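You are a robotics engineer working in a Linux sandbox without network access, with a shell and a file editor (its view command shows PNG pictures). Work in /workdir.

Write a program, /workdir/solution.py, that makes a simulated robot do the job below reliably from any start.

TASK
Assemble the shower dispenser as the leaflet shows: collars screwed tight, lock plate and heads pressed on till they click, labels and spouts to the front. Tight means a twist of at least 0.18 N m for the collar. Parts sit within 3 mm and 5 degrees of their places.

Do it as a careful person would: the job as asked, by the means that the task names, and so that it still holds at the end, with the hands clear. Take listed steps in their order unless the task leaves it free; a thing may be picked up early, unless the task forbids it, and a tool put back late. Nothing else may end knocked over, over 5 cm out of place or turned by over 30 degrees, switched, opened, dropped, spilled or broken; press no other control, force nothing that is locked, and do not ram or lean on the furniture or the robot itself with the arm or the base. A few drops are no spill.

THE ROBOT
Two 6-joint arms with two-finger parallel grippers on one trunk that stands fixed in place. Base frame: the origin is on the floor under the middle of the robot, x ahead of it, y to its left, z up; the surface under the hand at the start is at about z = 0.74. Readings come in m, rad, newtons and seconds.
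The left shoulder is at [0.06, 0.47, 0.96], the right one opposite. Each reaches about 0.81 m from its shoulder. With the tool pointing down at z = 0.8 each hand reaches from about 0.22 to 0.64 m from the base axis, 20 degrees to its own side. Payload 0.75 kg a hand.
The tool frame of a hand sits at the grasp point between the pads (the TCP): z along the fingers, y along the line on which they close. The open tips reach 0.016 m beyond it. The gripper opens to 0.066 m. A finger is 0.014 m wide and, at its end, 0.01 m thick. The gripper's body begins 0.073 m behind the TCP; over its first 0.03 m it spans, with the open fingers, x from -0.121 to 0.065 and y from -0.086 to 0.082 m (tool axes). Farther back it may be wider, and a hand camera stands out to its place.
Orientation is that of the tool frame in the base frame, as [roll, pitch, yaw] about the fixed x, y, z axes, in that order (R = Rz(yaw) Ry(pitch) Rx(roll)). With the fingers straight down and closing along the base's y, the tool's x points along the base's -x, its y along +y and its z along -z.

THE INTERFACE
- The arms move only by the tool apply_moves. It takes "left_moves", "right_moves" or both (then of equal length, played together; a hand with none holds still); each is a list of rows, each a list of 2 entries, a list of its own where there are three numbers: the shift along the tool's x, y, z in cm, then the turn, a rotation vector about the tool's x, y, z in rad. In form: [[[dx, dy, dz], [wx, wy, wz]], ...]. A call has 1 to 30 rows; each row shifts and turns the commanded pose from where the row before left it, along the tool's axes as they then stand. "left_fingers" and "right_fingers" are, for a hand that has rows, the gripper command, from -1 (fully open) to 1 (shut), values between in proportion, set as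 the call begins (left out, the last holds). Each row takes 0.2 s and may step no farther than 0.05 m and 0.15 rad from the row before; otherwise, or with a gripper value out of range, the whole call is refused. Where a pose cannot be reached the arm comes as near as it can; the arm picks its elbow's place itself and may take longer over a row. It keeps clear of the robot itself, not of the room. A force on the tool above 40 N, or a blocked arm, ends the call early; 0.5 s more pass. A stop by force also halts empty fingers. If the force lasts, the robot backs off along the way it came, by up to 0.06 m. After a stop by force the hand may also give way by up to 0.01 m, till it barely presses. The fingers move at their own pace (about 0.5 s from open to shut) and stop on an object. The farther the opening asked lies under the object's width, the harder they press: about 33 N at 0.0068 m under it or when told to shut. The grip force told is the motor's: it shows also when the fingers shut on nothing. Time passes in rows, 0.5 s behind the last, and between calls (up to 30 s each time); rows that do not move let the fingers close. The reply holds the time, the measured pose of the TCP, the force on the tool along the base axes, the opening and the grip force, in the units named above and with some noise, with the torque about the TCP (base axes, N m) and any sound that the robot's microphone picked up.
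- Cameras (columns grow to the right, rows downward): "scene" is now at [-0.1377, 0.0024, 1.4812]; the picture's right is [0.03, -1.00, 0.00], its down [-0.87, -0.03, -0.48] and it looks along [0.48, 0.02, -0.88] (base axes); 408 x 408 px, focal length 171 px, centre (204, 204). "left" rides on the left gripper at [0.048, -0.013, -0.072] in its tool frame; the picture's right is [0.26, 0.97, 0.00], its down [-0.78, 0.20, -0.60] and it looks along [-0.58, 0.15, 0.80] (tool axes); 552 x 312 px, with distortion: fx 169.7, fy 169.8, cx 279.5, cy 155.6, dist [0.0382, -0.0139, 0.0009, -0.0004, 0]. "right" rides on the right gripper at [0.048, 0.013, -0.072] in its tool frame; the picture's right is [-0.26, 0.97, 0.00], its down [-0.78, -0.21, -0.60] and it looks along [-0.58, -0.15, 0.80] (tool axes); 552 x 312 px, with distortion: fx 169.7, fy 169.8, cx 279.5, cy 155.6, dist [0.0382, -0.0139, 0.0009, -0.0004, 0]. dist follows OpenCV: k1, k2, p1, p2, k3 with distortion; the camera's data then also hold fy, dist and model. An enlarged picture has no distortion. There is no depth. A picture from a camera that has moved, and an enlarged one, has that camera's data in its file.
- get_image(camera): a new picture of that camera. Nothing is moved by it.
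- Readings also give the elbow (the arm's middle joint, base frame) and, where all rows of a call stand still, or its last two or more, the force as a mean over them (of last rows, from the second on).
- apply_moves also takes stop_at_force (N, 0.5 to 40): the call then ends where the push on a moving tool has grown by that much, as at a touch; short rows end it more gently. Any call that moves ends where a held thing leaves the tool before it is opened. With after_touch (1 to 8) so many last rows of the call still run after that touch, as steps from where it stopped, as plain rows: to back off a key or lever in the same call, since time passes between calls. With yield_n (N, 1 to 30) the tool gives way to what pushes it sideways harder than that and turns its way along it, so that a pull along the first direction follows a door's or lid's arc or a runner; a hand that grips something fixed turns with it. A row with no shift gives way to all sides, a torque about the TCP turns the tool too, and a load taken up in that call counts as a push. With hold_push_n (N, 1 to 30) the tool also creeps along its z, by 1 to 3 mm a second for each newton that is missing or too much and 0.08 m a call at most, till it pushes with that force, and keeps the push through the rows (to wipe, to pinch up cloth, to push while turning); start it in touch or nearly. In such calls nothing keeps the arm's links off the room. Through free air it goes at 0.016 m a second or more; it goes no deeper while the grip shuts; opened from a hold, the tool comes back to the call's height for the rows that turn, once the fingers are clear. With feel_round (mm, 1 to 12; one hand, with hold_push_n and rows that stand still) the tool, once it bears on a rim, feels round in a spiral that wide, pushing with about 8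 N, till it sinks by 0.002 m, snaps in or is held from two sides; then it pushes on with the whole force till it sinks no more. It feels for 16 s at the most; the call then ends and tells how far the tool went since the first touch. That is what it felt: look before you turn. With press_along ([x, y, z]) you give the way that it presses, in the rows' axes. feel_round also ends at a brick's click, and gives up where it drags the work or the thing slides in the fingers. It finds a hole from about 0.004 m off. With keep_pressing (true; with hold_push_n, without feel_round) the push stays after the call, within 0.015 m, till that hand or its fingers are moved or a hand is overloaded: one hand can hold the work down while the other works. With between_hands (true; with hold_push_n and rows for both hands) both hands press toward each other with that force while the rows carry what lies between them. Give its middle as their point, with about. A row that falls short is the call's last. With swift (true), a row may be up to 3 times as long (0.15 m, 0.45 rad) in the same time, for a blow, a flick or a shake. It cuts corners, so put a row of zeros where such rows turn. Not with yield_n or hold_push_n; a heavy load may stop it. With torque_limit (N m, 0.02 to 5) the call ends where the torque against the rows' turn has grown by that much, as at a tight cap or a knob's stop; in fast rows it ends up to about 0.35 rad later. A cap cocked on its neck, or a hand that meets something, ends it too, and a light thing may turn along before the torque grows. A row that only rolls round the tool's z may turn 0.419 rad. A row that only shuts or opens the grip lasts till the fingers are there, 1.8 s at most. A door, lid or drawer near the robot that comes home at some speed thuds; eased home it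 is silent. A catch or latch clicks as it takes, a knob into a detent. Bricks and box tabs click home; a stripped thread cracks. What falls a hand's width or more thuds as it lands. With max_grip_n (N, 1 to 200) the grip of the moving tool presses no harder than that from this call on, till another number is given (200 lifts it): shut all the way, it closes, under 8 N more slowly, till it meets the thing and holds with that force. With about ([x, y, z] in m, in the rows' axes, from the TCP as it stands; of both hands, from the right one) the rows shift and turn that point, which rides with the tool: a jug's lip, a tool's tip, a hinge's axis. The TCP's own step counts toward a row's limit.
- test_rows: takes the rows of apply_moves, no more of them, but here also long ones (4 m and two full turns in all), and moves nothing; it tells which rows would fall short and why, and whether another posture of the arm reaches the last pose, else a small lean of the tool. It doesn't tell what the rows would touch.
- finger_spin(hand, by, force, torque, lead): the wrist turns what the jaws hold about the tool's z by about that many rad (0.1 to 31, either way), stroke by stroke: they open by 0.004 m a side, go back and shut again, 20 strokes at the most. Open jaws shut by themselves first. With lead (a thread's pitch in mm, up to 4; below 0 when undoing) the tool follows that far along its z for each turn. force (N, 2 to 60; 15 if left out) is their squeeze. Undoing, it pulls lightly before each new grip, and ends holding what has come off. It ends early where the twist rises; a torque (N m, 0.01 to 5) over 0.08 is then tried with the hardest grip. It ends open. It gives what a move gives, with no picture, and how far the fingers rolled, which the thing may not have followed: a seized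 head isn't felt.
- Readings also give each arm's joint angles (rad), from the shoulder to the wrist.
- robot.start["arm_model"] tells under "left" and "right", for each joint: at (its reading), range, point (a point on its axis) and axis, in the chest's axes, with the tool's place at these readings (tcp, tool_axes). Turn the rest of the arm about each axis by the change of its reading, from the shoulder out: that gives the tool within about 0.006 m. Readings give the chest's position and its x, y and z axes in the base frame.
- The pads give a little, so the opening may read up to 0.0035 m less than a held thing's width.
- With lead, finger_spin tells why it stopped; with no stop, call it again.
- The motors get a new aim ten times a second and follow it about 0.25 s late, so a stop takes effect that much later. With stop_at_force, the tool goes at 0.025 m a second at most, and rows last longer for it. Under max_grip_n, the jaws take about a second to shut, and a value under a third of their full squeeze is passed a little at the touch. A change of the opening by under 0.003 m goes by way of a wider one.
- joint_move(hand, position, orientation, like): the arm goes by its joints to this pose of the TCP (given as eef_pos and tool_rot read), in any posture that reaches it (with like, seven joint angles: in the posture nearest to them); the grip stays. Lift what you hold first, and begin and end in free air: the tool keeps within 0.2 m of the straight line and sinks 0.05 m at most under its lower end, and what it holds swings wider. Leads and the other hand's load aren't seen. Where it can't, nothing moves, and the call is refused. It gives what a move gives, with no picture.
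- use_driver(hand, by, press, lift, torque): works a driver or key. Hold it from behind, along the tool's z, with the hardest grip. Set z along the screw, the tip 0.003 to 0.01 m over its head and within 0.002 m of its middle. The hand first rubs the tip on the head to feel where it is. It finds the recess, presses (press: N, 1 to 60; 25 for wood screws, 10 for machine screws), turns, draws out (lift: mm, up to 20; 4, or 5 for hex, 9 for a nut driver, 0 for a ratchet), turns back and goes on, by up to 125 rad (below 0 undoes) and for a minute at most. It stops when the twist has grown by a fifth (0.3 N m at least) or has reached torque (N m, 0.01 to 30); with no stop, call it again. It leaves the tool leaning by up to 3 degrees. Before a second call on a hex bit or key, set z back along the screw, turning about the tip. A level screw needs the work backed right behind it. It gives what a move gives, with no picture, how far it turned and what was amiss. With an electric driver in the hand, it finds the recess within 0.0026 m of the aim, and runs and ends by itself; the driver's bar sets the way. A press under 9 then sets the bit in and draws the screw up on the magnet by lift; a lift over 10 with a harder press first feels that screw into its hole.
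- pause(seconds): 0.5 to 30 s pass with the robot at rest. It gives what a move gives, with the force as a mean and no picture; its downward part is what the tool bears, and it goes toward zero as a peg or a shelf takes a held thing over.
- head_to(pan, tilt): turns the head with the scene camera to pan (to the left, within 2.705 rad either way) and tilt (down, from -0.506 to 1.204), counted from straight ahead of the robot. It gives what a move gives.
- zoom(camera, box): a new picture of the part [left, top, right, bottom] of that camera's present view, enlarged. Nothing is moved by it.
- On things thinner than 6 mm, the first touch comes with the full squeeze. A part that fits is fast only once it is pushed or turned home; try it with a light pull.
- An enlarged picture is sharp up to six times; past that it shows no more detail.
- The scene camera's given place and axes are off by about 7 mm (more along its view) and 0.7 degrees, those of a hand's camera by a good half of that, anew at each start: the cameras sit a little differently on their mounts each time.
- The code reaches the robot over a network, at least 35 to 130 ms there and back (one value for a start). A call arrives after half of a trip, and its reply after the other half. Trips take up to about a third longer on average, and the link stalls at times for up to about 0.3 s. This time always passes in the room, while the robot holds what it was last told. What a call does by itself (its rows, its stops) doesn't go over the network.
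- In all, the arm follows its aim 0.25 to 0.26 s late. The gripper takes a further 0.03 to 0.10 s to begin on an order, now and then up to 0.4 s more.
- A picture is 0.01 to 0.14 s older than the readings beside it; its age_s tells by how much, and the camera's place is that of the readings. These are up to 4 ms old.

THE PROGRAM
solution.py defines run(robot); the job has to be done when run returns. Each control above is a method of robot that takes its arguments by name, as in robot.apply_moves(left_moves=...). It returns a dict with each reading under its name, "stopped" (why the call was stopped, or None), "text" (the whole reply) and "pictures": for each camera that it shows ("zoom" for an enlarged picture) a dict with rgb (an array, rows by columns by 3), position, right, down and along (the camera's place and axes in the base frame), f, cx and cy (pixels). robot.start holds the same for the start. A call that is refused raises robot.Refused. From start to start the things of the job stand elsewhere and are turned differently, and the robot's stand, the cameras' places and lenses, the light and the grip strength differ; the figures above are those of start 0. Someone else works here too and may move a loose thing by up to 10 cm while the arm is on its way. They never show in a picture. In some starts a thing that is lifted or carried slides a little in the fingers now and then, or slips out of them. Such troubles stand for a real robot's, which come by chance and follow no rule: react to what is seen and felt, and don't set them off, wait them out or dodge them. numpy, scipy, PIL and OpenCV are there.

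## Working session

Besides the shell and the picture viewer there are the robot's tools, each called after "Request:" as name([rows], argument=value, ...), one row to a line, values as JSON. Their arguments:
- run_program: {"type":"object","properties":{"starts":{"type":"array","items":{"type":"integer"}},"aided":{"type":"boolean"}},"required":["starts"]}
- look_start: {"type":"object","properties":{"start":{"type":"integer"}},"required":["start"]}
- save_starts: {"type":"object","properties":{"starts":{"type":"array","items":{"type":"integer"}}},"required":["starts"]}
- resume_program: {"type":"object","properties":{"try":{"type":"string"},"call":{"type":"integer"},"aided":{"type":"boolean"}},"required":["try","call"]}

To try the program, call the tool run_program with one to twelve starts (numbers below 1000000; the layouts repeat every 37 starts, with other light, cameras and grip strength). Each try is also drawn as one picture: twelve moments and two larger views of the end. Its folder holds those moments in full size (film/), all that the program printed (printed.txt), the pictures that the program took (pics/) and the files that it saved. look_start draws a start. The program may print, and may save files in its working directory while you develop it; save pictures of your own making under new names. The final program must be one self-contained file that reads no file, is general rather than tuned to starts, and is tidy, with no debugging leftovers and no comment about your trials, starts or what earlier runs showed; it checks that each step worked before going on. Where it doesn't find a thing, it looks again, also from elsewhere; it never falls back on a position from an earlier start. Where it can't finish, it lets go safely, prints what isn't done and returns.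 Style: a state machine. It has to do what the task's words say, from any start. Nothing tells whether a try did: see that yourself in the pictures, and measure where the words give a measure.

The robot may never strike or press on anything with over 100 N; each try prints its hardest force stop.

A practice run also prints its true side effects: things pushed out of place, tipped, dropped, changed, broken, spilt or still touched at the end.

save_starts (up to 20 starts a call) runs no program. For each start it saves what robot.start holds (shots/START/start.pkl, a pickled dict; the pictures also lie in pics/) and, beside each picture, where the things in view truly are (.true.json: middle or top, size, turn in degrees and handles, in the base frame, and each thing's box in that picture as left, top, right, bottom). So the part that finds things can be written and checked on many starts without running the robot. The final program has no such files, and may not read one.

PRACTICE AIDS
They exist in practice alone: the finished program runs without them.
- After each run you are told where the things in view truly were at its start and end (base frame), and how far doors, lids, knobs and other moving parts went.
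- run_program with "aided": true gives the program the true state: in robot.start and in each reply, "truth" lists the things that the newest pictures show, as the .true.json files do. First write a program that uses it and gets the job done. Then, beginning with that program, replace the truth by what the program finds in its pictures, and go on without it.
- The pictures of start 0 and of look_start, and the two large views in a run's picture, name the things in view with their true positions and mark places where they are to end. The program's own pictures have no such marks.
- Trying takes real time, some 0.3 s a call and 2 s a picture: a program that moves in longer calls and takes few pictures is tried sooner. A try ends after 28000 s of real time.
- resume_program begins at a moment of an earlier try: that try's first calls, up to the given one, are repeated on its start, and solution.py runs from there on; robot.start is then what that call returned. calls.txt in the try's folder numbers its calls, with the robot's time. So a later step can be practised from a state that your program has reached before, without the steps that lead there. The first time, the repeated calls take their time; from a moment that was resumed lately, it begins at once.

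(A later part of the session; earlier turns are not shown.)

```bash
cd /workdir; cat src/c_arm.py src/d_arm.py src/e_models.py
```

```text
# ---------------------------------------------------------------- the arms' kinematics

DOWN = np.diag([-1.0, 1.0, -1.0])
UPPER_ARM, UPPER_BEND, FOREARM, HAND = np.hypot(0.3, 0.06), np.arctan2(0.06, 0.3), 0.3, 0.2
JOINT_LOW = vec(-2.6, -1.2, 0.36, -2.8, 0.3, -2.98)
JOINT_HIGH = vec(2.6, 1.19, 2.75, 2.8, 2.12, 2.98)
JOINT_AXES = (2, 1, 1, 2, 1, 2)
LINKS = np.array([[0, 0, 0], [0.06, 0, 0.3], [0, 0, FOREARM], [0, 0, 0], [0, 0, 0], [0, 0, HAND]])


def about(axis, angle):
    """Rotation matrices about a coordinate axis, for any array of angles."""
    i, j = (axis + 1) % 3, (axis + 2) % 3
    R = np.zeros(np.shape(angle) + (3, 3))
    R[..., axis, axis] = 1
    R[..., i, i] = R[..., j, j] = np.cos(angle)
    R[..., j, i] = np.sin(angle)
    R[..., i, j] = -R[..., j, i]
    return R


def forward(q):
    """The tool's pose from the shoulder, and each joint's place and axis, for any array of postures."""
    R, p = np.eye(3), np.zeros(q.shape[:-1] + (3,))
    places, axes = [], []
    for j, axis in enumerate(JOINT_AXES):
        R = R @ about(axis, q[..., j])
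        places.append(p)
        axes.append(R[..., axis])
        p = p + R @ LINKS[j]
    return frame(R, p), np.stack(places, -2), np.stack(axes, -2)


def backward(T):
    """The postures for tool poses given from the shoulder, and how far inside the joints' limits they lie."""
    wrist = T[..., :3, 3] - HAND * T[..., :3, 2]
    far = length(wrist)
    bend = np.arccos(np.clip((far ** 2 - UPPER_ARM ** 2 - FOREARM ** 2) / (2 * UPPER_ARM * FOREARM), -1, 1))
    swing = np.arctan2(wrist[..., 1], wrist[..., 0])
    lift = (np.arccos(wrist[..., 2] / far) - UPPER_BEND
            - np.arctan2(FOREARM * np.sin(bend), UPPER_ARM + FOREARM * np.cos(bend)))
    elbow = bend + UPPER_BEND
    R = np.swapaxes(about(2, swing) @ about(1, lift + elbow), -1, -2) @ T[..., :3, :3]
    q = np.stack([swing, lift, elbow, np.arctan2(R[..., 1, 2], R[..., 0, 2]),
                  np.arccos(np.clip(R[..., 2, 2], -1, 1)), np.arctan2(R[..., 2, 1], -R[..., 2, 0])], -1)
    return q, (np.minimum(q - JOINT_LOW, JOINT_HIGH - q) * vec(1, 3, 1, 1, 1, 1)).min(-1)
# ---------------------------------------------------------------- one arm: where it truly is, and how to move it

STILL = [[0.0, 0.0, 0.0], [0.0, 0.0, 0.0]]
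OPEN = 66 * MM
STIFFNESS = vec(260, 260, 260, 60, 80, 20)


class Trouble(Exception):
    """A step did not work out."""


class Drift:
    """How far the tool lies from where the motors read it: a Gaussian process over the arm's postures, made of
    offsets of the mount, the joints and the tool, of sag, and of a local rest."""

    SIZES = np.r_[[9 * MM] * 3, [0.7 * DEG] * 3, [0.5 * DEG] * 6, [3 * MM] * 3, [2.5 * DEG] * 3, [1.5 * DEG] * 3]
    LOCAL = spread(1.5, 1.5, 1.5, 0.5, 0.5, 0.5)

    def __init__(self):
        self.postures, self.errors, self.noise = np.zeros((0, 6)), np.zeros((0, 6)), []
        self.basis, self.weights, self.precision = np.zeros((0, len(self.SIZES))), np.zeros(0), np.zeros((0, 0))

    def terms(self, q):
        T, places, axes = forward(q)
        R, p = T[..., :3, :3], T[..., :3, 3]
        eye, zero = np.broadcast_to(np.eye(3), R.shape), np.zeros(R.shape)
        joints = np.concatenate([np.cross(axes, p[..., None, :] - places), axes], -1)
        Rt = np.swapaxes(R, -1, -2)
        rows = [np.concatenate([eye, zero], -1), np.concatenate([np.cross(eye, p[..., None, :]), eye], -1), joints,
                np.concatenate([Rt, zero], -1), np.concatenate([zero, Rt], -1),
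                joints[..., [1, 2, 4], :] * joints[..., [1, 2, 4], 2:3]]
        return np.swapaxes(np.concatenate(rows, -2), -1, -2) * self.SIZES

    def kinship(self, q):
        return np.exp(-length((q[..., None, :] - self.postures) * vec(1, 1, 1, 0.6, 0.6, 0.4)) / 0.7)

    def learn(self, q, error, noise):
        """The newest sighting is taken at its word, as the things around were placed by it too."""
        self.postures, self.errors = np.vstack([self.postures, q])[-60:], np.vstack([self.errors, error])[-60:]
        self.noise = [older + self.LOCAL * 0.004 for older in self.noise[-59:]] + [noise]
        self.basis = np.vstack(self.terms(self.postures))
        K = self.basis @ self.basis.T + np.kron(self.kinship(self.postures), self.LOCAL)
        K += block_diag(*self.noise[:-1], 0.02 * noise)
        self.precision = np.linalg.inv(K)
        self.weights = self.precision @ self.errors.ravel()

    def mean(self, q):
        return (self.terms(q) @ (self.basis.T @ self.weights)
                + self.kinship(q) @ self.weights.reshape(-1, 6) @ self.LOCAL)

    def doubt(self, q):
        terms = self.terms(q)
        link = terms @ self.basis.T + np.kron(self.kinship(q), self.LOCAL)
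        return terms @ terms.T + 1.02 * self.LOCAL - link @ self.precision @ link.T


class Arm:
    """Poses are those of the real tool in the board's frame; postures are what the motors read."""

    def __init__(self, robot, side):
        self.robot, self.side = robot, side
        self.sign = 1 if side == 'left' else -1
        chest = frame(np.array(robot.start['chest axes']).T, robot.start['chest position'])
        self.shoulder = shift(*carry(chest, robot.start['arm_model'][side]['point'][1]))
        self.mount = self.shoulder
        self.parking = backward(frame(turn(self.sign * 20 * DEG * Z) @ DOWN, (0.14, self.sign * 0.11, 0.16)))[0]
        self.drift = Drift()
        self.tool = Body()
        self.camera = Body(parent=self.tool)
        self.fingers = [Body(finger_shape(k), parent=self.tool, blur=2 * MM) for k in (-1, 1)]
        self.calibrated, self.attempts, self.mountings = False, 0, []
        self.shut, self.held_width, self.clicks = False, 0.0, 0
        self.read(robot.start)
        self.aim = self.q
        self.camera.local = inv(self.told) @ View(robot.start['pictures'][side], None).told

    def read(self, reply):
        R = Rotation.from_euler('xyz', reply[self.side + '_tool_rot']).as_matrix()
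        self.locate(frame(R, reply[self.side + '_eef_pos']))
        self.width = reply[self.side + '_width']
        for finger, k in zip(self.fingers, (-1, 1)):
            finger.local = shift(y=k * self.width / 2)
        self.reply = reply

    def read_camera(self, told):
        """The camera's place in a picture is a later reading of the tool's pose than that of the last move."""
        self.mountings.append(inv(self.told) @ told)
        first = self.mountings[0]
        self.locate(told @ inv(nudged(first, np.median(offset(first, np.array(self.mountings)), 0))))

    def locate(self, told):
        self.told = told
        self.q = backward(inv(self.shoulder) @ told)[0]
        self.tool.local = self.pose()

    @property
    def parked(self):
        return np.abs(self.q - self.parking).max() < 0.1

    @property
    def twist(self):
        """The torque against a clockwise turn about the fingers' axis."""
        return -self.told[:3, 2] @ self.reply[self.side + '_moment']

    def pose(self, q=None):
        q = self.q if q is None else q
        return self.mount @ nudged(forward(q)[0], self.drift.mean(q))

    def posture(self, T, rounds=3):
        T = inv(self.mount) @ T
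        q, room = backward(T)
        for _ in range(rounds):
            q, room = backward(nudged(T, -self.drift.mean(q)))
        return q, room

    @staticmethod
    def play(q):
        """Half the band in which friction holds each joint still; the shoulder's grows with its load."""
        reach = length(forward(q)[0][:2, 3])
        return vec(1.8, 26 * reach, 6.0, 2.0, 3.2, 2.0) * 1e-3

    def follow(self, path, width=None, touch=False, wait=0, **options):
        """Plays a list of postures. Each joint is aimed beyond its goal by its play, so that it gets there.
        Where the tool may touch something, all that is left of the way is counted as wound up in the joints."""
        aims, start, last, slack = [self.aim], self.q, self.q, self.aim - self.q
        for q in path:
            moves = np.abs(q - last) > 0.8e-3
            slack = np.where(moves, np.sign(q - last) * self.play(q), slack)
            if len(aims) == 1 and len(path) > 1:
                aims.append(last + slack)
            last = np.where(moves, q, last)
            aims.append(last + slack)
        rows = self.rows(aims) + [STILL] * wait
        for i in range(0, len(rows), 30):
            if self.call(rows[i:i + 30], width, **options)['stopped']:
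                return False
        self.aim = aims[-1]
        if not touch:
            play = self.play(self.q)
            self.aim = self.q + np.where(np.abs(self.q - start) > 2.5e-3, slack, np.clip(self.aim - self.q, -play, play))
        return True

    @staticmethod
    def rows(aims):
        aims = np.vstack(aims[:1] + [np.linspace(a, b, int(np.abs(b - a).max() / 0.5) + 2)[1:] for a, b in zip(aims, aims[1:])])
        rows, poses = [], forward(aims)[0]
        for A, B in zip(poses, poses[1:]):
            step = offset(np.eye(4), inv(A) @ B)
            n = int(max(length(step[:3]) / 0.049, length(step[3:]) / 0.148)) + 1
            rows += [[(100 / n * turn(-step[3:] * i / n) @ step[:3]).tolist(), (step[3:] / n).tolist()] for i in range(n)]
        return rows

    def call(self, rows, width=None, **options):
        options[self.side + '_moves'] = rows
        if width is not None:
            options[self.side + '_fingers'] = float(np.clip(1 - 2 * width / OPEN, -1, 1))
            self.shut, self.held_width = width == 0, 0.0
        self.read(self.robot.apply_moves(**options))
        heard = self.reply['text'].partition('heard:')[2].partition('\n')[0]
        self.clicks += 'snap' in heard or 'click' in heard
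        if self.reply['stopped']:
            self.aim = self.q
        if self.width < self.held_width - 3.5 * MM:
            self.held_width = self.width
            raise Trouble('the part has slipped in the %s hand' % self.side)
        return self.reply

    def grip(self, width):
        """Shuts the fingers, and tells whether they hold something of that width."""
        self.call([STILL] * 4, 0.0, max_grip_n=200)
        self.held_width = self.width
        return abs(self.width - width + 1.5 * MM) < 4 * MM

    def open(self, width):
        self.call([STILL] * 3, width)

    def line(self, goal, step=8 * MM):
        """The postures along a straight way from here to a pose."""
        here = self.pose()
        way = offset(here, goal)
        n = int(max(length(way[:3]) / step, length(way[3:]) / 0.1)) + 1
        return self.posture(nudged(here, way * np.arange(1, n + 1)[:, None] / n))

    def glide(self, goal, **options):
        path, play = self.line(goal)
        if play.min() < -0.05 or np.abs(np.diff(np.vstack([self.q, path]), axis=0)).max() > 0.7:
            return False
        return self.follow(path, **options)

    def press(self, most):
        """Presses straight down, harder and harder, till something clicks; then eases off. Tells whether it did."""
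        clicks, start = self.clicks, self.q
        tool, places, axes = forward(start)
        give = -np.cross(axes, tool[:3, 3] - places)[:, 2] / STIFFNESS
        for force in np.arange(6, most, 4):
            if self.clicks > clicks or length(vec(*self.reply[self.side + '_ft_force'])) > 32:
                break
            if not self.follow([start + force * give], touch=True, wait=1):
                break
        self.call(self.rows([self.aim, self.q]))
        self.aim = self.q
        return self.clicks > clicks

    def feel(self):
        """Feels round for a hole under a held part that bears on its rim."""
        self.call([STILL] * 2, hold_push_n=12, feel_round=4, press_along=(-self.pose()[2, :3]).tolist())
        self.aim = self.q

    def miss(self, goal, point=(0, 0, 0)):
        """What is left to go: the shift of a point that rides with the tool, and the turn."""
        here = self.pose()
        return carry(goal, point) - carry(here, point), offset(here, goal)[3:]

    def settle(self, goal, point=(0, 0, 0), across=1.0 * MM, height=1.5 * MM, angle=0.8 * DEG, tries=8):
        for _ in range(tries):
            away, askew = self.miss(goal, point)
            if length(away[:2]) < across and abs(away[2]) < height and length(askew) < angle:
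                return True
            q, room = self.posture(goal)
            if room < -0.08 or not self.follow([q]):
                return False
        return False
# ---------------------------------------------------------------- what things look like (mm)
# The board's frame has its origin on the board under the bracket's middle; the dispenser's front faces -x.

BOARD = vec(-85, -390, 225, 390)
TABLE_Z = -10
POCKETS = {'green': 64, 'blue': 0, 'orange': -64}
POST_Y, POST_TOP = 108, 101
FLOOR, RIM, NECK_TOP = 8, 31.8, 106
RACK_X, RACK_YS, RACK_TOP = 170, (180, 240, 300), 94
PEG_X, PEG_YS, PEG_TOP = 160, (-215, -275, -335), 12
COLLAR_YS = (-195, -255, -315)
PLATE_REST = (165, -30, 14)


def board_shape():
    s = Shape(2.5)
    x0, y0, x1, y1 = BOARD + vec(6, 6, -6, -6)
    s.loop([(x0, y0, 0), (x1, y0, 0), (x1, y1, 0), (x0, y1, 0)])
    s.box((*BOARD[:2], TABLE_Z), (*BOARD[2:], -2), edges='')
    s.box((RACK_X - 25, 145.5, RACK_TOP - 7.3), (RACK_X + 25, 334.5, RACK_TOP), edges='tb')
    for y in (145.5, 327.3):
        s.box((RACK_X - 25, y, 0), (RACK_X + 25, y + 7.2, RACK_TOP - 7.3), edges='v')
    for y in (-100, 40):
        s.box((130, y - 5, 0), (200, y + 5, PLATE_REST[2]), edges='tv')
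    for y in PEG_YS:
        s.drum(PEG_X, y, 8.6, 0, PEG_TOP, edges='tv')
        s.drum(PEG_X, y, 3.5, PEG_TOP, 20, edges='')
    return s


def bracket_shape():
    s = Shape(2.0)
    s.box((-34.1, -119.3, 0), (34.1, 119.3, 7.8), edges='t')
    s.box((-28.5, -93.5, FLOOR), (28.5, 93.5, RIM), edges='tv')
    for y in POCKETS.values():
        s.loop([(-26, y - 26, RIM), (26, y - 26, RIM), (26, y + 26, RIM), (-26, y + 26, RIM)])
    for y in (-POST_Y, POST_Y):
        s.drum(0, y, 5.8, FLOOR, POST_TOP, edges='tv')
        s.drum(0, y, 2.9, POST_TOP, 108, edges='v')
        s.drum(0, y, 2.9, 108, 112, top=1.3, edges='tv')
    return s


def shelf_shape():
    """The robot's own base plate, in the base frame."""
    s = Shape(6.0)
    s.line((177, -450, 835), (177, 450, 835))
    s.box((-100, -750, 790), (177, 750, 835), edges='')
    return s


def leaflet_shape():
    s = Shape(5.0)
    foot, slope = vec(-96, 0, 0), vec(134, 0, 265)
    front = unit(np.cross(slope, Y))
    for share in (0, 0.47, 0.9, 1):
        s.line(foot + share * slope - 205 * Y, foot + share * slope + 205 * Y, front, front)
    for y in (-210, -100, 0, 100, 210):
        s.line(foot + y * Y, foot + 0.9 * slope + y * Y, front, front)
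    s.solid([corner + y * Y for corner in (foot, foot + slope, -foot) for y in (-210, 210)])
    return s


def bottle_shape():
    s = Shape(2.0)
    s.box((-25, -25, 0), (25, 25, 92), radius=3.9)
    s.drum(0, 0, 12, 92, NECK_TOP, edges='tv')
    s.ring(0, 0, NECK_TOP, 8.4, out=-1)
    return s


def pump_shape():
    s = Shape(1.0)
    s.drum(0, 0, 11.5, 0, 1.9, edges='tb')
    s.drum(0, 0, 5.95, 1.9, 19, edges='tv')
    s.drum(0, 0, 3.8, 19, 30.1, edges='tv')
    s.drum(0, 0, 3.8, 30.1, 32, edges='t', top=2.7)
    s.drum(0, 0, 7.5, -26.5, 0, edges='bv')
    s.drum(0, 0, 2.5, -88, -26.5, edges='bv')
    return s


def collar_shape():
    s = Shape(1.0)
    s.drum(0, 0, 15.95, 0, 16)
    s.ring(0, 0, 13, 15.95)
    s.ring(0, 0, 16, 6.7, out=-1)
    return s


def plate_shape():
    s = Shape(1.5)
    s.box((-23, -119, 0), (23, 119, 5))
    for y, r in [(y, 17.15) for y in POCKETS.values()] + [(-POST_Y, 3.3), (POST_Y, 3.3)]:
        s.ring(0, y, 5, r, out=-1)
    return s


def head_shape():
    s = Shape(1.0)
    s.drum(0, 0, 12.28, 10, 21, radius=1.7, edges='tv')
    s.ring(0, 0, 10, 12.28, -1)
    s.drum(0, 0, 7.74, 0, 10, edges='bv')
    s.ring(0, 0, 0, 3.9, -1, -1)
    s.box((-39.6, -4.06, 13), (-10, 4.06, 19.45), radius=0.3)
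    return s


def finger_shape(side):
    """In the tool's axes, from the plane of the finger's pad."""
    s = Shape(1.0)
    inner, back, flank = -side * Y, unit(vec(0, 50 * side, 16.1)), unit(vec(50, 0, 12.1))
    for k in (-1, 1):
        s.line((5.55 * k, 0.42 * side, 16), (14.73 * k, 3.0 * side, -25), inner, flank * (k, 1, 1))
        s.line((5.55 * k, 1.85 * side, 16), (14.73 * k, 18.1 * side, -25), back, flank * (k, 1, 1))
        s.line((0, 1.6 * side, -2.75), (5.36 * k, 3.0 * side, -25), inner, inner)
    s.line((-5.55, 0.42 * side, 16), (5.55, 0.42 * side, 16), inner, Z)
    sections = ((5.55, 0.42, 1.85, 16), (16.7, 3.6, 21.7, -34), (30, 3.6, 50, -75))
    for pair in (sections[:2], sections[1:]):
        s.solid([(k * x, side * y, z) for x, *ys, z in pair for y in ys for k in (-1, 1)])
    return s
```

```bash
cd /workdir; cat src/f_things.py
```

```text
# ---------------------------------------------------------------- the loose parts, and how to find one in pictures


def ramp(value, low, high):
    return np.clip((value - low) / (high - low), 0, 1)


def tint(view, colour):
    """How much each pixel has one of the parts' colours, judged against the colour of the board's mat."""
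    if colour not in view.maps:
        r, g, b = np.moveaxis(np.log(view.smooth + 6) - np.log(view.mat + 6).astype(np.float32), 2, 0)
        pale = ramp(np.hypot(r - g - 0.15, b - g + 0.1), 0.4, 0.25)
        view.maps[colour] = {
            'green': lambda: ramp(2 * g - r - b, 0.25, 0.6) * ramp(g - r, 0.05, 0.2),
            'blue': lambda: ramp(b - r, 0.4, 0.65) * ramp(b - g, 0.1, 0.25),
            'orange': lambda: ramp(r - b, 0.9, 1.25) * ramp(r, -0.3, 0.1) * ramp(r - g, 0.95, 0.8),
            'white': lambda: ramp(r + g + b, 0.3, 1.2) * pale,
            'black': lambda: ramp(r + g + b, -0.3, -1.3) * pale}[colour]().astype(np.float32)
    return view.maps[colour]


def tinted_edges(view, colour, blur):
    if (colour, blur) not in view.maps:
        own = cv2.GaussianBlur(grain(tint(view, colour), 0.12), (0, 0), blur) * max(1.0, blur / 1.5)
        view.maps[colour, blur] = 0.6 * view.edges(blur) + 0.4 * own
    return view.maps[colour, blur]


def ground(P):
    """The height of the board or the table under each point."""
    (x0, y0, x1, y1), x, y = BOARD * MM, P[..., 0], P[..., 1]
    return np.where((x > x0) & (x < x1) & (y > y0) & (y < y1), 0, TABLE_Z * MM)


def around(radius, heights, count=6, phase=0.0):
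    angles = phase + np.arange(count) * 2 * np.pi / count
    return np.array([(radius * np.cos(a), radius * np.sin(a), z) for z in heights for a in angles]) * MM


class Kind:
    """A kind of part. Its core is a few points that show its colour; rests are the ways it can lie (turns about
    x and then y, in degrees), stands those in which it can be set down; homes are the holders it may be in; it
    looks the same after a turn by its period."""

    def __init__(self, name, shape, core, rests, stands, period, homes=()):
        self.name, self.shape, self.core, self.period = name, shape, core, period
        self.rests, self.stands = (spin(Y, np.array(turns)[:, 1] * DEG) @ spin(X, np.array(turns)[:, 0] * DEG)
                                   for turns in (rests, stands))
        self.homes = [shift(*vec(*place) * MM) for place in homes]
        corners = shape.corners()
        self.hull = corners[ConvexHull(corners).vertices]
        self.skin = np.vstack([self.hull[::len(self.hull) // 16 + 1], shape.table[::len(shape.table) // 40, :3]])
        self.bounds = np.array([corners.min(0), corners.max(0)])
        self.middle = self.bounds.mean(0)
        self.radius = length(corners - self.middle).max()

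    def grounded(self, poses):
        P = carry(poses, self.hull)
        return shift(z=(ground(P) - P[..., 2]).max(-1)) @ poses

    def centre(self, poses):
        return poses[..., :3, :3] @ self.middle + poses[..., :3, 3]

    def turned(self, poses, rotvecs):
        """Poses turned about the part's middle."""
        return nudged(poses @ shift(*self.middle), np.concatenate([0 * rotvecs, rotvecs], -1)) @ shift(*-self.middle)


BOTTLE = Kind('bottle', bottle_shape(), np.vstack([around(28, (7, 85), 4, np.pi / 4), around(9, (99,), 3)]),
              [(0, 0)] * 3 + [(90, 0)] * 3 + [(a, b) for a in (15, 35, 50, 65, 78) for b in (-15, 0, 15)],
              [(0, 0), (90, 0), (-90, 0), (0, 90), (0, -90)], np.pi / 2)
PUMP = Kind('pump', pump_shape(), np.vstack([around(7, (1,), 4), around(0, (-20, -8, 10, 16, 26), 1)]),
            [(96, 0), (83, 0), (60, 0), (40, 0)], [(96, 0)], 0, [(RACK_X, y, RACK_TOP) for y in RACK_YS])
COLLAR = Kind('collar', collar_shape(), around(12, (14,), 8),
              [(0, 0)] * 3 + [(180, 0), (90, 0), (25, 0)], [(0, 0), (90, 0)], 0, [(-5, y, 0) for y in COLLAR_YS])
PLATE = Kind('plate', plate_shape(), np.array([(x, y, 4) for x in (-15, 15) for y in (-110, -90, -32, 32, 90, 110)]) * MM,
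             [(0, 0), (0, 0), (4, 0), (9, 0), (0, 18)], [(0, 0)], np.pi, [PLATE_REST])
HEAD = Kind('head', head_shape(), np.vstack([around(8, (16,), 5), np.array([(x, 0, 17) for x in (-18, -26, -34)]) * MM]),
            [(0, 0), (0, -21), (93, -12), (-93, -12)] * 2 + [(20, -10), (-20, -10), (0, 30), (50, -20), (-50, -20), (180, 0)],
            [(0, 0), (90, -12), (-90, -12)], 2 * np.pi, [(PEG_X, y, PEG_TOP) for y in PEG_YS])


PLAY = spread(0.7, 0.7, 0.4, 0.5, 0.5, 1)


class Thing(Body):
    def __init__(self, kind, colour):
        super().__init__(kind.shape, kind.homes[len(kind.homes) // 2] if kind.homes else np.eye(4))
        self.kind, self.colour = kind, colour
        self.name = colour + ' ' + kind.name if kind is BOTTLE else kind.name
        self.found = self.sure = self.fast = False
        self.seat = None
        self.doubt = spread(20, 20, 20, 20, 20, 20)
        self.credit = 0.0
        self.faces = np.zeros(4)
        self.mishaps, self.eyes = {}, []

    @property
    def centre(self):
        return self.kind.centre(self.pose)

    @property
    def held(self):
        return self.parent is not None and self.seat is None

    def prior(self):
        """Where the part is expected on what carries it, and how closely. In a seat it only stirs within the play."""
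        if self.seat and self.seat.done:
            return nudged(self.local, 0.05 * offset(self.local, self.seat.middle())), 0.9 * self.doubt + 0.1 * PLAY
        return self.local, self.doubt + spread(0.3, 0.1 if self.held else 0.3, 0.3, 0.3, 0.4, 0.3)

    def labelled(self):
        """Whether it is known which side has the label, if any; the part's axes are turned to have it in front."""
        if self.kind is not BOTTLE:
            return True
        k = self.faces.argmax()
        second, best = np.sort(self.faces)[-2:]
        if best >= 0 and best > 3 * second:
            self.local, self.faces = self.local @ spin(Z, k * np.pi / 2), np.roll(self.faces, -k)
            return True
        if best != 0:
            self.faces = np.zeros(4)
        return False


class Clues:
    """What one view tells of a part within some distance of a point: how far off the known bodies are at each
    pixel, where the part's colour stands out, and the rays through those pixels that no known body accounts for."""

    def __init__(self, view, thing, blockers, near, within):
        self.view, self.thing = view, thing
        self.eye = view.camera.pose[:3, 3]
        v, u = np.mgrid[1:view.rgb.shape[0]:3, 1:view.rgb.shape[1]:3]
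        rays = view.rays(np.c_[u.ravel(), v.ravel()])
        far = ranges(blockers, self.eye, rays).reshape(u.shape).astype(np.float32)
        self.far = cv2.erode(far, np.ones((3, 3))) + 8 * MM
        way = (self.eye[2] - 10 * MM) / np.maximum(-rays[:, 2], 0.05)
        close = length((self.eye + rays * way[:, None] - near)[:, :2]) < within
        colour = tint(view, thing.colour)[v, u]
        size = thing.kind.radius * view.f[0] / length(self.eye - near) / 3
        self.colour = np.clip(1.4 * (colour - 0.9 * cv2.GaussianBlur(colour, (0, 0), min(size, 30))), 0, 1)
        self.rays = rays[close & (self.far.ravel() > way) & (self.colour.ravel() > 0.35)]
        self.some = RANDOM.permutation(self.rays)[:30].astype(np.float32)

    def shown(self, Q):
        uv = self.view.pixels(Q)
        return uv, self.view.holds(uv) & (length(Q) < sample(self.far, (uv - 1) / 3))

    def guesses(self, count):
        """Resting poses that put some point of the part's core on one of the rays."""
        kind = self.thing.kind
        rays = RANDOM.choice(self.rays, count)
        rest = spin(Z, RANDOM.uniform(-np.pi, np.pi, count)) @ RANDOM.choice(kind.rests, count)
        anchor = (rest[:, :3, :3] @ RANDOM.choice(kind.core, count)[..., None])[..., 0]
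        height = anchor[:, 2] - (rest[:, 2, :3] @ kind.hull.T).min(1)
        spots = np.zeros((count, 3))
        for _ in range(2):
            spots = self.eye + rays * ((height + ground(spots) - self.eye[2]) / np.minimum(rays[:, 2], -0.05))[:, None]
        return kind.grounded(frame(p=spots - anchor) @ rest)

    def colouring(self, local):
        """How far the part has its colour at each pose (in the camera's axes); a bottle also has to cover the rays."""
        kind = self.thing.kind
        uv, shown = self.shown(carry(local, kind.core.astype(np.float32)))
        merit = 0.35 * dot(sample(self.colour, (uv - 1) / 3), shown) / (shown.sum(1) + 1.5)
        if kind is BOTTLE:
            rays = np.moveaxis(self.some @ self.view.camera.pose[:3, :3] @ local[:, :3, :3], 2, 0) + 1e-9
            low, high = ((bound - inv(local)[:, :3, 3]).T[..., None] / rays for bound in kind.bounds)
            merit += 0.4 * np.sum(np.minimum(low, high).max(0) < np.maximum(low, high).min(0), 1) / (len(self.some) + 1)
        return merit

    def edging(self, local, blur):
        """How well the picture's edges run along the part's at each pose."""
        shape, view = self.thing.shape, self.view
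        P, T, facing = shape.outline(inv(local)[:, :3, 3], np.linspace(0, len(shape.table) - 1, 90).astype(int))
        uv, shown = self.shown(carry(local, P))
        ways = doubled(view.pixels(carry(local, P + 0.5 * MM * T)) - uv)
        pixels = blur * view.f[0] / np.median(length(local[:, :3, 3]))
        edges = tinted_edges(view, self.thing.colour, float(np.clip(round(2 * pixels) / 2, 1, 6)))
        shown &= facing
        return dot(dot(sample(edges, uv), ways), shown) / (0.7 * shown.sum(1) + 0.3 * facing.sum(1) + 3)


def likeness(clues, poses, blur=None):
    """A quick measure of how well each of many poses fits the pictures: by colour, and with a blur (m) by edges."""
    total, weights = np.zeros((2, len(poses)))
    for clue in clues:
        local = (inv(clue.view.camera.pose) @ poses).astype(np.float32)
        middle = clue.thing.kind.centre(local)
        weight = clue.view.holds(clue.view.pixels(middle), 10) * clue.view.f[0] / length(middle)
        some = np.flatnonzero(weight)
        if len(some):
            total[some] += weight[some] * (clue.colouring(local[some]) + (clue.edging(local[some], blur) if blur else 0))
        weights += weight
    return total / (weights + 0.05 * weights.max() + 1e-9)


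def refine(thing, views, blockers, covariance, search=False):
    """Fits a part to the pictures from its present pose, and tells how well they bear it out (0 to 1)."""
    start, blockers = thing.local, blockers + [thing]
    if search:
        seek(views, [thing], blockers, thing, covariance)
    thing.doubt = fit(views, [thing], blockers, {thing: (start, covariance)})[thing]
    return credit(thing, views, blockers)


def relocate(mover, views, blockers, covariance):
    """Tries a pose farther off for a body with all that rides on it, and keeps it if it fits clearly better."""
    start, group = mover.local, [body for body in blockers if body.rides(mover)]
    before = support(views, group, blockers)[0]
    if before < 0.8:
        seek(views[-1:], group, blockers, mover, covariance)
        fit(views, group, blockers, {mover: (start, covariance)})
        if support(views, group, blockers)[0] > before + 0.06:
            return True
    mover.local = start
    return False


def credit(thing, views, blockers):
    others = [body for body in blockers if body is not thing]
    share, count = support(views, [thing], others + [thing], evenly=True)
    whole = sum(trace.count for trace in trace_all(views, [thing], [thing]))
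    core = carry(thing.pose, thing.kind.core)
    colour = np.concatenate([sample(tint(view, thing.colour), view.project(core[view.sees(core, others)])) for view in views])
    return share * (0.7 + 0.3 * ramp(colour.sum() / (len(colour) + 0.5), 0.1, 0.6)) * min(1, 2.2 * count / (whole + 20)) ** 0.5


def intrudes(kind, poses, bodies):
    """Whether a part at each pose would reach into one of the bodies."""
    points = carry(poses, np.vstack([kind.core, kind.middle]))
    inside = np.zeros(len(poses), bool)
    for body in bodies:
        inside |= body.shape.outside(carry(inv(body.pose), points)).min(1) < -1.0 * MM
    return inside


def hunt(thing, views, blockers, near, within):
    """Seeks a part lying loose within some distance of a point. Gives some poses, each with its credit."""
    kind = thing.kind
    clues = [Clues(view, thing, blockers, near, within) for view in views]
    most = max(len(clue.rays) for clue in clues)
    if most < 2:
        return []
    clues = [clue for clue in clues if len(clue.rays) > 0.1 * most]
    poses = np.concatenate([clue.guesses(int(5000 * len(clue.rays) / most)) for clue in clues])
    poses = poses[np.argsort(-likeness(clues, poses) - 0.12 * RANDOM.random(len(poses)))[:2000]]

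    def vary(poses):
        steps = RANDOM.standard_normal((len(poses), 6)) * size
        steps[:, 3:] *= 1.2 / kind.radius
        steps[:, 3:5] *= RANDOM.random((len(poses), 1)) < 0.4
        return kind.grounded(frame(p=steps[:, :3]) @ kind.turned(poses, steps[:, 3:]))

    for size, keep in ((5, 80), (3.5, 50), (2.5, 30), (1.8, 20), (1.2, 14), (0.8, 10)):
        size *= np.sqrt(kind.radius / 0.06) * MM
        poses = poses[~intrudes(kind, poses, blockers)]
        if not len(poses):
            return []
        poses = climb(lambda trials: likeness(clues, trials, 0.6 * size), poses, vary, keep, 20)
    results, tried, before = [], [], (thing.local, thing.doubt)
    for pose in poses[np.argsort(-likeness(clues, poses, 0.6 * size))]:
        if len(tried) < 4 and not any(apart(kind, pose, other) < 2 * MM for other in tried):
            tried.append(pose)
            thing.local = pose
            merit = refine(thing, showing(views, thing.centre), blockers, spread(4, 4, 1, 3, 3, 6))
            results.append((merit * (1 - 0.6 * intrudes(kind, thing.local[None], blockers)[0]), thing.local))
    thing.local, thing.doubt = before
    return results


def showing(views, point):
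    return [view for view in views if view.holds(view.project(point), -20)] or views[:1]


def aligned(kind, pose, like):
    """Of the poses in which a part looks the same, the one nearest to another."""
    R = pose[:3, :3].T @ like[:3, :3]
    angle = np.arctan2(R[1, 0] - R[0, 1], R[0, 0] + R[1, 1])
    return pose @ spin(Z, angle - wrap(angle, kind.period) if kind.period else angle)


def apart(kind, A, B):
    """How far a part's farthest corner lies between two poses."""
    return length(carry(aligned(kind, A, B), kind.hull) - carry(B, kind.hull)).max()


def on_holder(thing, views, blockers, home):
    """The credit and the pose of a part if it is in a holder, turned as fits best."""
    before, views = (thing.local, thing.doubt), showing(views, home[:3, 3])
    if thing.kind is HEAD:
        poses = home @ spin(Z, np.arange(0, 360, 5) * DEG)
        clues = [Clues(view, thing, blockers, home[:3, 3], 0.1) for view in views]
        home = poses[likeness(clues, poses, 1.2 * MM).argmax()]
    thing.local = inv(thing.base) @ home
    result = refine(thing, views, blockers, spread(1, 1, 0.5, 1, 1, 3), search=True), thing.local
    thing.local, thing.doubt = before
    return result
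```

```bash
cd /workdir; cat src/g_world.py
```

```text
# ---------------------------------------------------------------- what is known of the table, kept up by looking

GOOD, FAIR = 0.55, 0.42
MAT_POINTS = np.array([(x, y, 0) for x in range(-70, 211, 14) for y in range(-370, 371, 14)]) * MM
LABEL_POINTS = np.array([(-25, y, z) for y in (-12, -4, 4, 12) for z in (42, 51, 64, 73)]) * MM
CORNERS = np.array(list(product((-1, 1), repeat=3)))
PLAIN_POINTS = np.array([(-25, y, z) for y in (-12, -4, 4, 12) for z in (12, 19, 26, 86)]) * MM
SLID, JOLTED = spread(4, 0.5, 4, 1.5, 8, 1.5), spread(3, 3, 2, 3, 3, 5)
SHOVED, SLIDING = spread(12, 12, 0.05, 0.05, 0.05, 5), spread(10, 15, 0.01, 0.001, 0.001, 1.2)


class Seat:
    """A place for a part, at a point (mm) of the bracket or of the part in the seat under it. The way in is straight
    down, with a halt to look and aim at each of the stations: a height over the seat, and the level of the part
    that has to be centred there. A part that is yet to be fastened rests higher by so much."""

    def __init__(self, bracket, name, kind, under, point, stations, rest=0):
        self.bracket, self.name, self.kind, self.under = bracket, name, kind, under
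        self.point, self.stations, self.rest = vec(*point) * MM, np.array(stations) * MM, rest * MM
        self.part, self.done = None, False

    @property
    def on(self):
        return self.under.part if self.under else self.bracket

    @property
    def pose(self):
        return frame(p=carry(self.on.pose, self.point)) @ spin(Z, heading(self.bracket.pose))

    def takes(self, thing):
        """Whether the seat is ready and meant for a part."""
        return not self.part and self.on and thing.kind is self.kind and (self.kind is not BOTTLE or thing.name == self.name)

    def fill(self, thing):
        thing.attach(self.on)
        self.part, thing.seat = thing, self

    def middle(self):
        """The pose of the seat's part, on what is under it, in the middle of its play."""
        return frame(p=self.point) @ spin(Z, heading(self.part.local))

    def confirm(self):
        part, gain = self.part, PLAY @ np.linalg.inv(PLAY + 4 * self.part.doubt)
        part.local, part.doubt = nudged(self.middle(), gain @ offset(self.middle(), part.local)), PLAY / 2
        self.done = True

    def empty(self):
        self.part.attach(None)
        self.part.seat, self.part.fast = None, False
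        self.part, self.done = None, False

    def misfit(self, thing):
        """How far a part is beside the seat, how far above it, and by how much it is turned."""
        away = offset(self.pose, thing.pose if thing.kind is BOTTLE else aligned(thing.kind, thing.pose, self.pose))
        return length(away[:2]), away[2], length(away[3:])

    def yaw(self):
        return wrap(heading(self.part.pose) - heading(self.pose))

    def holds(self, thing):
        aside, above, askew = self.misfit(thing)
        return aside < 3.5 * MM and above < self.rest + 4.5 * MM and askew < 8 * DEG


def leaflet_steps(bracket):
    """The seats, step by step."""
    bottles = [Seat(bracket, colour + ' bottle', BOTTLE, None, (0, y, FLOOR), [(48, 0), (30, 0)]) for colour, y in POCKETS.items()]
    pumps = [Seat(bracket, 'pump in the ' + under.name, PUMP, under, (0, 0, NECK_TOP), [(104, -88), (32, -26)]) for under in bottles]
    collars = [Seat(bracket, 'collar on the ' + under.name, COLLAR, under, (0, 0, 96), [(50, 16), (21, 16)], 8) for under in bottles]
    plate = Seat(bracket, 'lock plate', PLATE, None, (0, 0, POST_TOP), [(58, 0), (24, 0)], 3)
    heads = [Seat(bracket, 'head on the ' + under.name, HEAD, under, (0, 0, 21.5), [(42, 0), (18, 0)], 3.5) for under in pumps]
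    return [bottles, pumps, collars, [plate], heads]


class World:
    def __init__(self, robot):
        self.robot = robot
        self.arms = [Arm(robot, 'left'), Arm(robot, 'right')]
        self.scene_camera = Body()
        self.board, self.bracket = Body(board_shape()), Body(bracket_shape())
        self.bracket.doubt = spread(0.5, 0.5, 0.01, 0.01, 0.01, 0.2)
        self.shelf, self.leaflet = Body(shelf_shape()), Body(leaflet_shape())
        self.things = ([Thing(BOTTLE, colour) for colour in POCKETS] + [Thing(PLATE, 'black')]
                       + [Thing(kind, colour) for kind, colour in ((PUMP, 'white'), (COLLAR, 'white'), (HEAD, 'black'))
                          for _ in POCKETS])
        self.steps = leaflet_steps(self.bracket)
        self.seats = sum(self.steps, [])
        self.mats, self.phantoms = {}, []

    def bodies(self, but=None):
        return [self.board, self.bracket, self.shelf, self.leaflet] + [t for t in self.things if t.found and t is not but]

    def seat_under(self, thing):
        """The free seat in which a loose part seems to be, if any."""
        return next((seat for seat in self.seats if seat.takes(thing) and seat.holds(thing)), None)

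    def borne_out(self, body, views, blockers):
        """Whether the views, if they show enough of it, agree with the place of a body and all that rides on it."""
        share, count = support(views, [other for other in blockers if other.rides(body)], blockers)
        return share > 0.35 or count < 50

    def picture(self, name, camera, whole=None, points=None):
        """A camera's whole picture, or the part of it around some points, enlarged."""
        if whole is None:
            return View(self.robot.get_image(camera=name)['pictures'][name], camera)
        uv = np.clip(whole.project(points), 0, whole.size)
        size = whole.size * np.clip(((uv.max(0) - uv.min(0)) / whole.size).max(), 1 / 6, 0.6)
        corner = np.clip((uv.max(0) + uv.min(0) - size) / 2, 0, whole.size - size)
        box = [int(v) for v in np.round(np.r_[corner, corner + size])]
        return View(self.robot.zoom(camera=name, box=box)['pictures']['zoom'], camera)

    def weigh_light(self, name, views, blockers):
        points = MAT_POINTS[views[0].sees(MAT_POINTS, blockers)]
        if len(points) > 25:
            self.mats[name] = np.median(sample(views[0].smooth, views[0].project(points)), 0)
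        for view in views:
            view.mat = self.mats.get(name, self.mats['scene'])

    # ------------------------------------------------------------ through the scene camera

    def find_board(self):
        """Sets the board's frame: where the scene camera and the arms stand in it."""
        fixed, camera = [self.board, self.bracket], self.scene_camera
        whole = self.picture('scene', camera)
        camera.local = whole.told
        view = self.picture('scene', camera, whole, np.array([(0.15, -0.5, 0.75), (0.15, 0.55, 0.75), (0.8, 0, 0.75)]))
        x, y = np.mgrid[0.15:0.6:0.006, -0.25:0.3:0.006].reshape(2, -1)
        _, board = max((scan(view, fixed, shift(x, y, 0.75) @ spin(Z, yaw * DEG), 2.0)
                        for yaw in (0, -4, 4, -8, 8)), key=lambda result: result[0])
        camera.local = inv(board) @ whole.told
        seek([view], fixed, fixed, camera, spread(8, 8, 8, 0.7, 0.7, 1.2))
        fit([view], fixed, fixed, {camera: (camera.local, spread(10, 10, 10, 1, 1, 1))})
        base = frame(p=camera.local[:3, 3]) @ spin(Z, heading(camera.local @ inv(whole.told))) @ frame(p=-whole.told[:3, 3])
        self.shelf.local = base
        self.leaflet.local = shift(0.42, 0, TABLE_Z * MM)
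        for arm in self.arms:
            arm.mount = base @ arm.shoulder
            arm.locate(arm.told)
        fit([view], [self.shelf], [], {self.shelf: (base, spread(8, 1, 1, 0.1, 0.1, 0.7))}, (5, 5, 4, 2, 1))
        return self.borne_out(self.board, [view], fixed + [self.shelf])

    def follow_board(self, views):
        """Where the board has slid, moves all that does not stand on it the other way."""
        camera, blockers = self.scene_camera, self.bodies()
        start, before = camera.local, support(views, [self.board], blockers)[0]
        seek(views, [self.board], blockers, camera, SLIDING)
        fit(views, [self.board], blockers, {camera: (start, SLIDING)})
        if support(views, [self.board], blockers)[0] < before + 0.05:
            camera.local = start
        moved = camera.local @ inv(start)
        for body in [self.shelf, self.leaflet] + [t for t in self.things if t.parent is None and ground(t.centre) < 0]:
            body.local = moved @ body.local
        for arm in self.arms:
            arm.mount = moved @ arm.mount
            arm.locate(arm.told)

    def find_bracket(self, views):
        """Seeks the bracket, with what is on it, within a hand's breadth or two of where it was."""
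        bracket, blockers = self.bracket, self.bodies()
        group, start = [body for body in blockers if body.rides(bracket)], bracket.local
        if not self.borne_out(bracket, views, blockers):
            view, = self.scene_views([(-130, -250, 150, 250, 120)])
            x, y = np.mgrid[-0.13:0.13:0.004, -0.13:0.13:0.004].reshape(2, -1)
            _, bracket.local = max((scan(view, group, shift(x, y) @ start @ spin(Z, yaw * DEG), 1.5)
                                    for yaw in range(-45, 46, 3)), key=lambda result: result[0])
        relocate(bracket, views, blockers, SHOVED / 9)
        fit(views, group, blockers, {bracket: (bracket.local, SHOVED / 25)})
        bracket.doubt = SHOVED / 100
        if not self.borne_out(bracket, views, blockers):
            bracket.local = start
            raise Trouble('the bracket is not to be seen')

    def find_leaflet(self):
        view, = self.scene_views([(280, -380, 520, 380, 280)])
        x, y = np.mgrid[0.3:0.56:0.005, -0.3:0.3:0.005].reshape(2, -1)
        _, pose = max((scan(view, [self.leaflet], shift(x, y, TABLE_Z * MM) @ spin(Z, yaw * DEG), 2.0)
                       for yaw in range(-24, 25, 3)), key=lambda result: result[0])
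        self.leaflet.local = pose
        fit([view], [self.leaflet], [], {self.leaflet: (pose, spread(4, 4, 0.2, 0.05, 0.05, 2))})

    def scene_views(self, patches):
        """The whole picture and an enlarged one for each patch (x0, y0, x1, y1, height in mm)."""
        camera = self.scene_camera
        whole = self.picture('scene', camera)
        views = [self.picture('scene', camera, whole, MM * np.array([(x, y, z) for x in (x0, x1) for y in (y0, y1) for z in (0, top)]))
                 for x0, y0, x1, y1, top in patches]
        if len(views) > 1:
            self.follow_board(views)
        fit(views, [self.board, self.bracket], self.bodies(), {camera: (camera.local, spread(3, 3, 3, 0.3, 0.3, 0.3))})
        self.weigh_light('scene', [whole] + views, self.bodies())
        return views

    def survey(self):
        """Finds everything that is not yet in its place. Tells whether the board is still where it was."""
        views = self.scene_views([(x0, y0, x0 + 240, y0 + 290, 70) for x0 in (-110, 120) for y0 in (-420, -140, 140)])
        if not self.borne_out(self.board, views, self.bodies()):
            return False
        self.find_bracket(views)
        loose = [t for t in self.things if t.parent is None]
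        for thing in loose:
            if thing.found and credit(thing, views, self.bodies()) < 0.6 * min(thing.credit, GOOD):
                thing.found = thing.sure = False
        for thing in loose:
            if not thing.found:
                self.find(thing, views, thing.centre, 0.16)
                if thing.credit < GOOD:
                    self.find(thing, views, vec(0.15, 0, 0), 0.65, (thing.credit, thing.local))
                thing.sure = thing.credit > 0.7 and lean(thing.pose) < 3 * DEG
        self.read_labels(views)
        return True

    # ------------------------------------------------------------ through either camera

    def find(self, thing, views, near, within, rival=None):
        """Seeks a part afresh: on its holders, in its seats and lying loose. A rival pose has to be beaten.
        What the scene camera takes for a part where a closer look has shown none counts for less."""
        kind, fingers = thing.kind, [f for arm in self.arms if views[0].camera is arm.camera for f in arm.fingers]
        blockers, results = self.bodies(but=thing) + fingers, [rival] if rival else []
        for home in kind.homes + [shift(z=seat.rest) @ seat.pose for seat in self.seats if seat.takes(thing)]:
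            if length(home[:3, 3] - near) < within + 0.1 and not any(
                    t.kind is kind and length(t.pose[:3, 3] - home[:3, 3]) < 10 * MM for t in self.things if t in blockers):
                merit, pose = on_holder(thing, views, blockers, home)
                results.append((merit + 0.05 if merit > FAIR else 0.5 * merit, pose))
        if rival or max((merit for merit, _ in results), default=0) < 0.7:
            results += hunt(thing, views, blockers, near, within)
        for phantom in self.phantoms if not fingers else ():
            results = [(merit, pose) for merit, pose in results if merit > GOOD or length(kind.centre(pose) - phantom) > 30 * MM]
        thing.credit, pose = max(results, key=lambda result: result[0], default=(0, thing.local))
        thing.found, thing.doubt = thing.credit > 0.25, spread(2, 2, 2, 2, 2, 2)
        if thing.found:
            pose = aligned(kind, pose, thing.local)
            thing.faces *= apart(kind, pose, thing.local) < 8 * MM
            thing.local = pose

    def read_labels(self, views, more=()):
        """Counts for each side of each bottle what speaks for the label being on it."""
        blockers = self.bodies() + list(more)
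        for bottle, view, k in product([t for t in self.things if t.kind is BOTTLE and t.found and t.sure], views, range(4)):
            face = bottle.pose @ spin(Z, k * np.pi / 2)
            sight = view.camera.pose[:3, 3] - carry(face, LABEL_POINTS.mean(0))
            facing = unit(sight) @ -face[:3, 0]
            if facing < 0.22 or facing * view.f[0] / length(sight) < 200:
                continue
            label, plain = (view.project(P[view.sees(P, blockers)]) for P in (carry(face, LABEL_POINTS), carry(face, PLAIN_POINTS)))
            if len(label) >= 5:
                colour = sample(tint(view, bottle.colour), label)
                if np.median(colour) > 0.6:
                    bottle.faces[k] -= 1
                elif colour.max() < 0.05 and np.sum(sample(tint(view, bottle.colour), plain) > 0.7) > max(2, 0.7 * len(plain)):
                    bottle.faces[k] += 1

    # ------------------------------------------------------------ through a hand's camera

    def calibrate(self, arm):
        """Finds how the camera sits on the hand, from where it sees the open fingers."""
        whole = self.picture(arm.side, arm.camera)
        arm.camera.local = nominal = inv(arm.told) @ whole.told
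        points = carry(arm.tool.pose, np.array([(0, -48, 5), (0, 48, 5)]) * MM)
        views = [whole, self.picture(arm.side, arm.camera, whole, points)]
        fingers = [Body(finger.shape, finger.local, arm.tool) for finger in arm.fingers]
        covariance = spread(4, 4, 4, 0.25, 0.25, 0.25)
        seek(views[:1], fingers, fingers, arm.camera, covariance)
        seek(views[1:], fingers, fingers, arm.camera, covariance / 25)
        fit(views, fingers, fingers, {arm.camera: (nominal, covariance)})
        arm.calibrated = support(views[1:], fingers, fingers)[0] > 0.7
        return arm.calibrated

    def look(self, arm, focus=(), points=None):
        """Takes a whole and an enlarged picture, and fits the tool's pose and the parts in focus to them."""
        whole = self.picture(arm.side, arm.camera)
        arm.read_camera(whole.told)
        tool, bracket, blockers = arm.tool, self.bracket, self.bodies() + arm.fingers
        expected, doubt = tool.local, arm.drift.doubt(arm.q) + spread(0.7, 0.7, 0.7, 0.3, 0.3, 0.3)
        things = [t for t in self.things if t in focus or (t.found and t.sure and not t.held)]
        marks, results = [self.board, bracket] + [t for t in things if t.sure and not t.held], []
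        for wider in (1, 6, 30):
            tool.local = expected
            seek([whole], marks, blockers, tool, wider * doubt)
            fit([whole], marks, blockers, {tool: (expected, 4 * wider * doubt)}, (1.4, 1.0))
            results.append((support([whole], marks, blockers)[0] - 0.05 * len(results), wider, tool.local))
            if results[-1][0] > GOOD:
                break
        _, wider, tool.local = max(results, key=lambda result: result[0])
        if points is None and focus:
            points = carry(focus[0].pose, focus[0].kind.hull)
        views = [whole]
        if points is not None:
            views.append(self.picture(arm.side, arm.camera, whole, (points[:, None] + 9 * MM * CORNERS).reshape(-1, 3)))
        self.weigh_light(arm.side, views, blockers)
        priors = {thing: thing.prior() for thing in things}
        priors[bracket] = bracket.local, bracket.doubt + spread(0.3, 0.3, 0.01, 0.01, 0.01, 0.15)
        priors[tool] = expected, (3 + wider) * doubt
        before = {body: body.local for body in things + [bracket]}
        doubts = fit(views, [self.board, bracket] + things, blockers, priors)
        suspects = {t: t.doubt + (SLID if t.held else JOLTED) for t in focus if not (t.seat and t.seat.done)}
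        if not self.borne_out(bracket, [whole], blockers):
            suspects = {bracket: SHOVED}
        moved = {body: (body.local, wide) for body, wide in suspects.items() if relocate(body, views, blockers, wide)}
        if moved:
            doubts = fit(views, [self.board, bracket] + things, blockers, {**priors, **moved})
        if not (self.borne_out(self.board, [whole], blockers) and self.borne_out(bracket, [whole], blockers)):
            tool.local = expected
            for body, local in before.items():
                body.local = local
            raise Trouble('the %s camera does not show the board and the bracket where they were' % arm.side)
        for body in before:
            body.doubt = doubts[body]
        arm.drift.learn(arm.q, offset(forward(arm.q)[0], inv(arm.mount) @ tool.local), doubts[tool])
        arm.locate(arm.told)
        for thing in focus:
            thing.credit = credit(thing, views[-1:], blockers)
        self.read_labels(views[-1:], arm.fingers)
        return views
```

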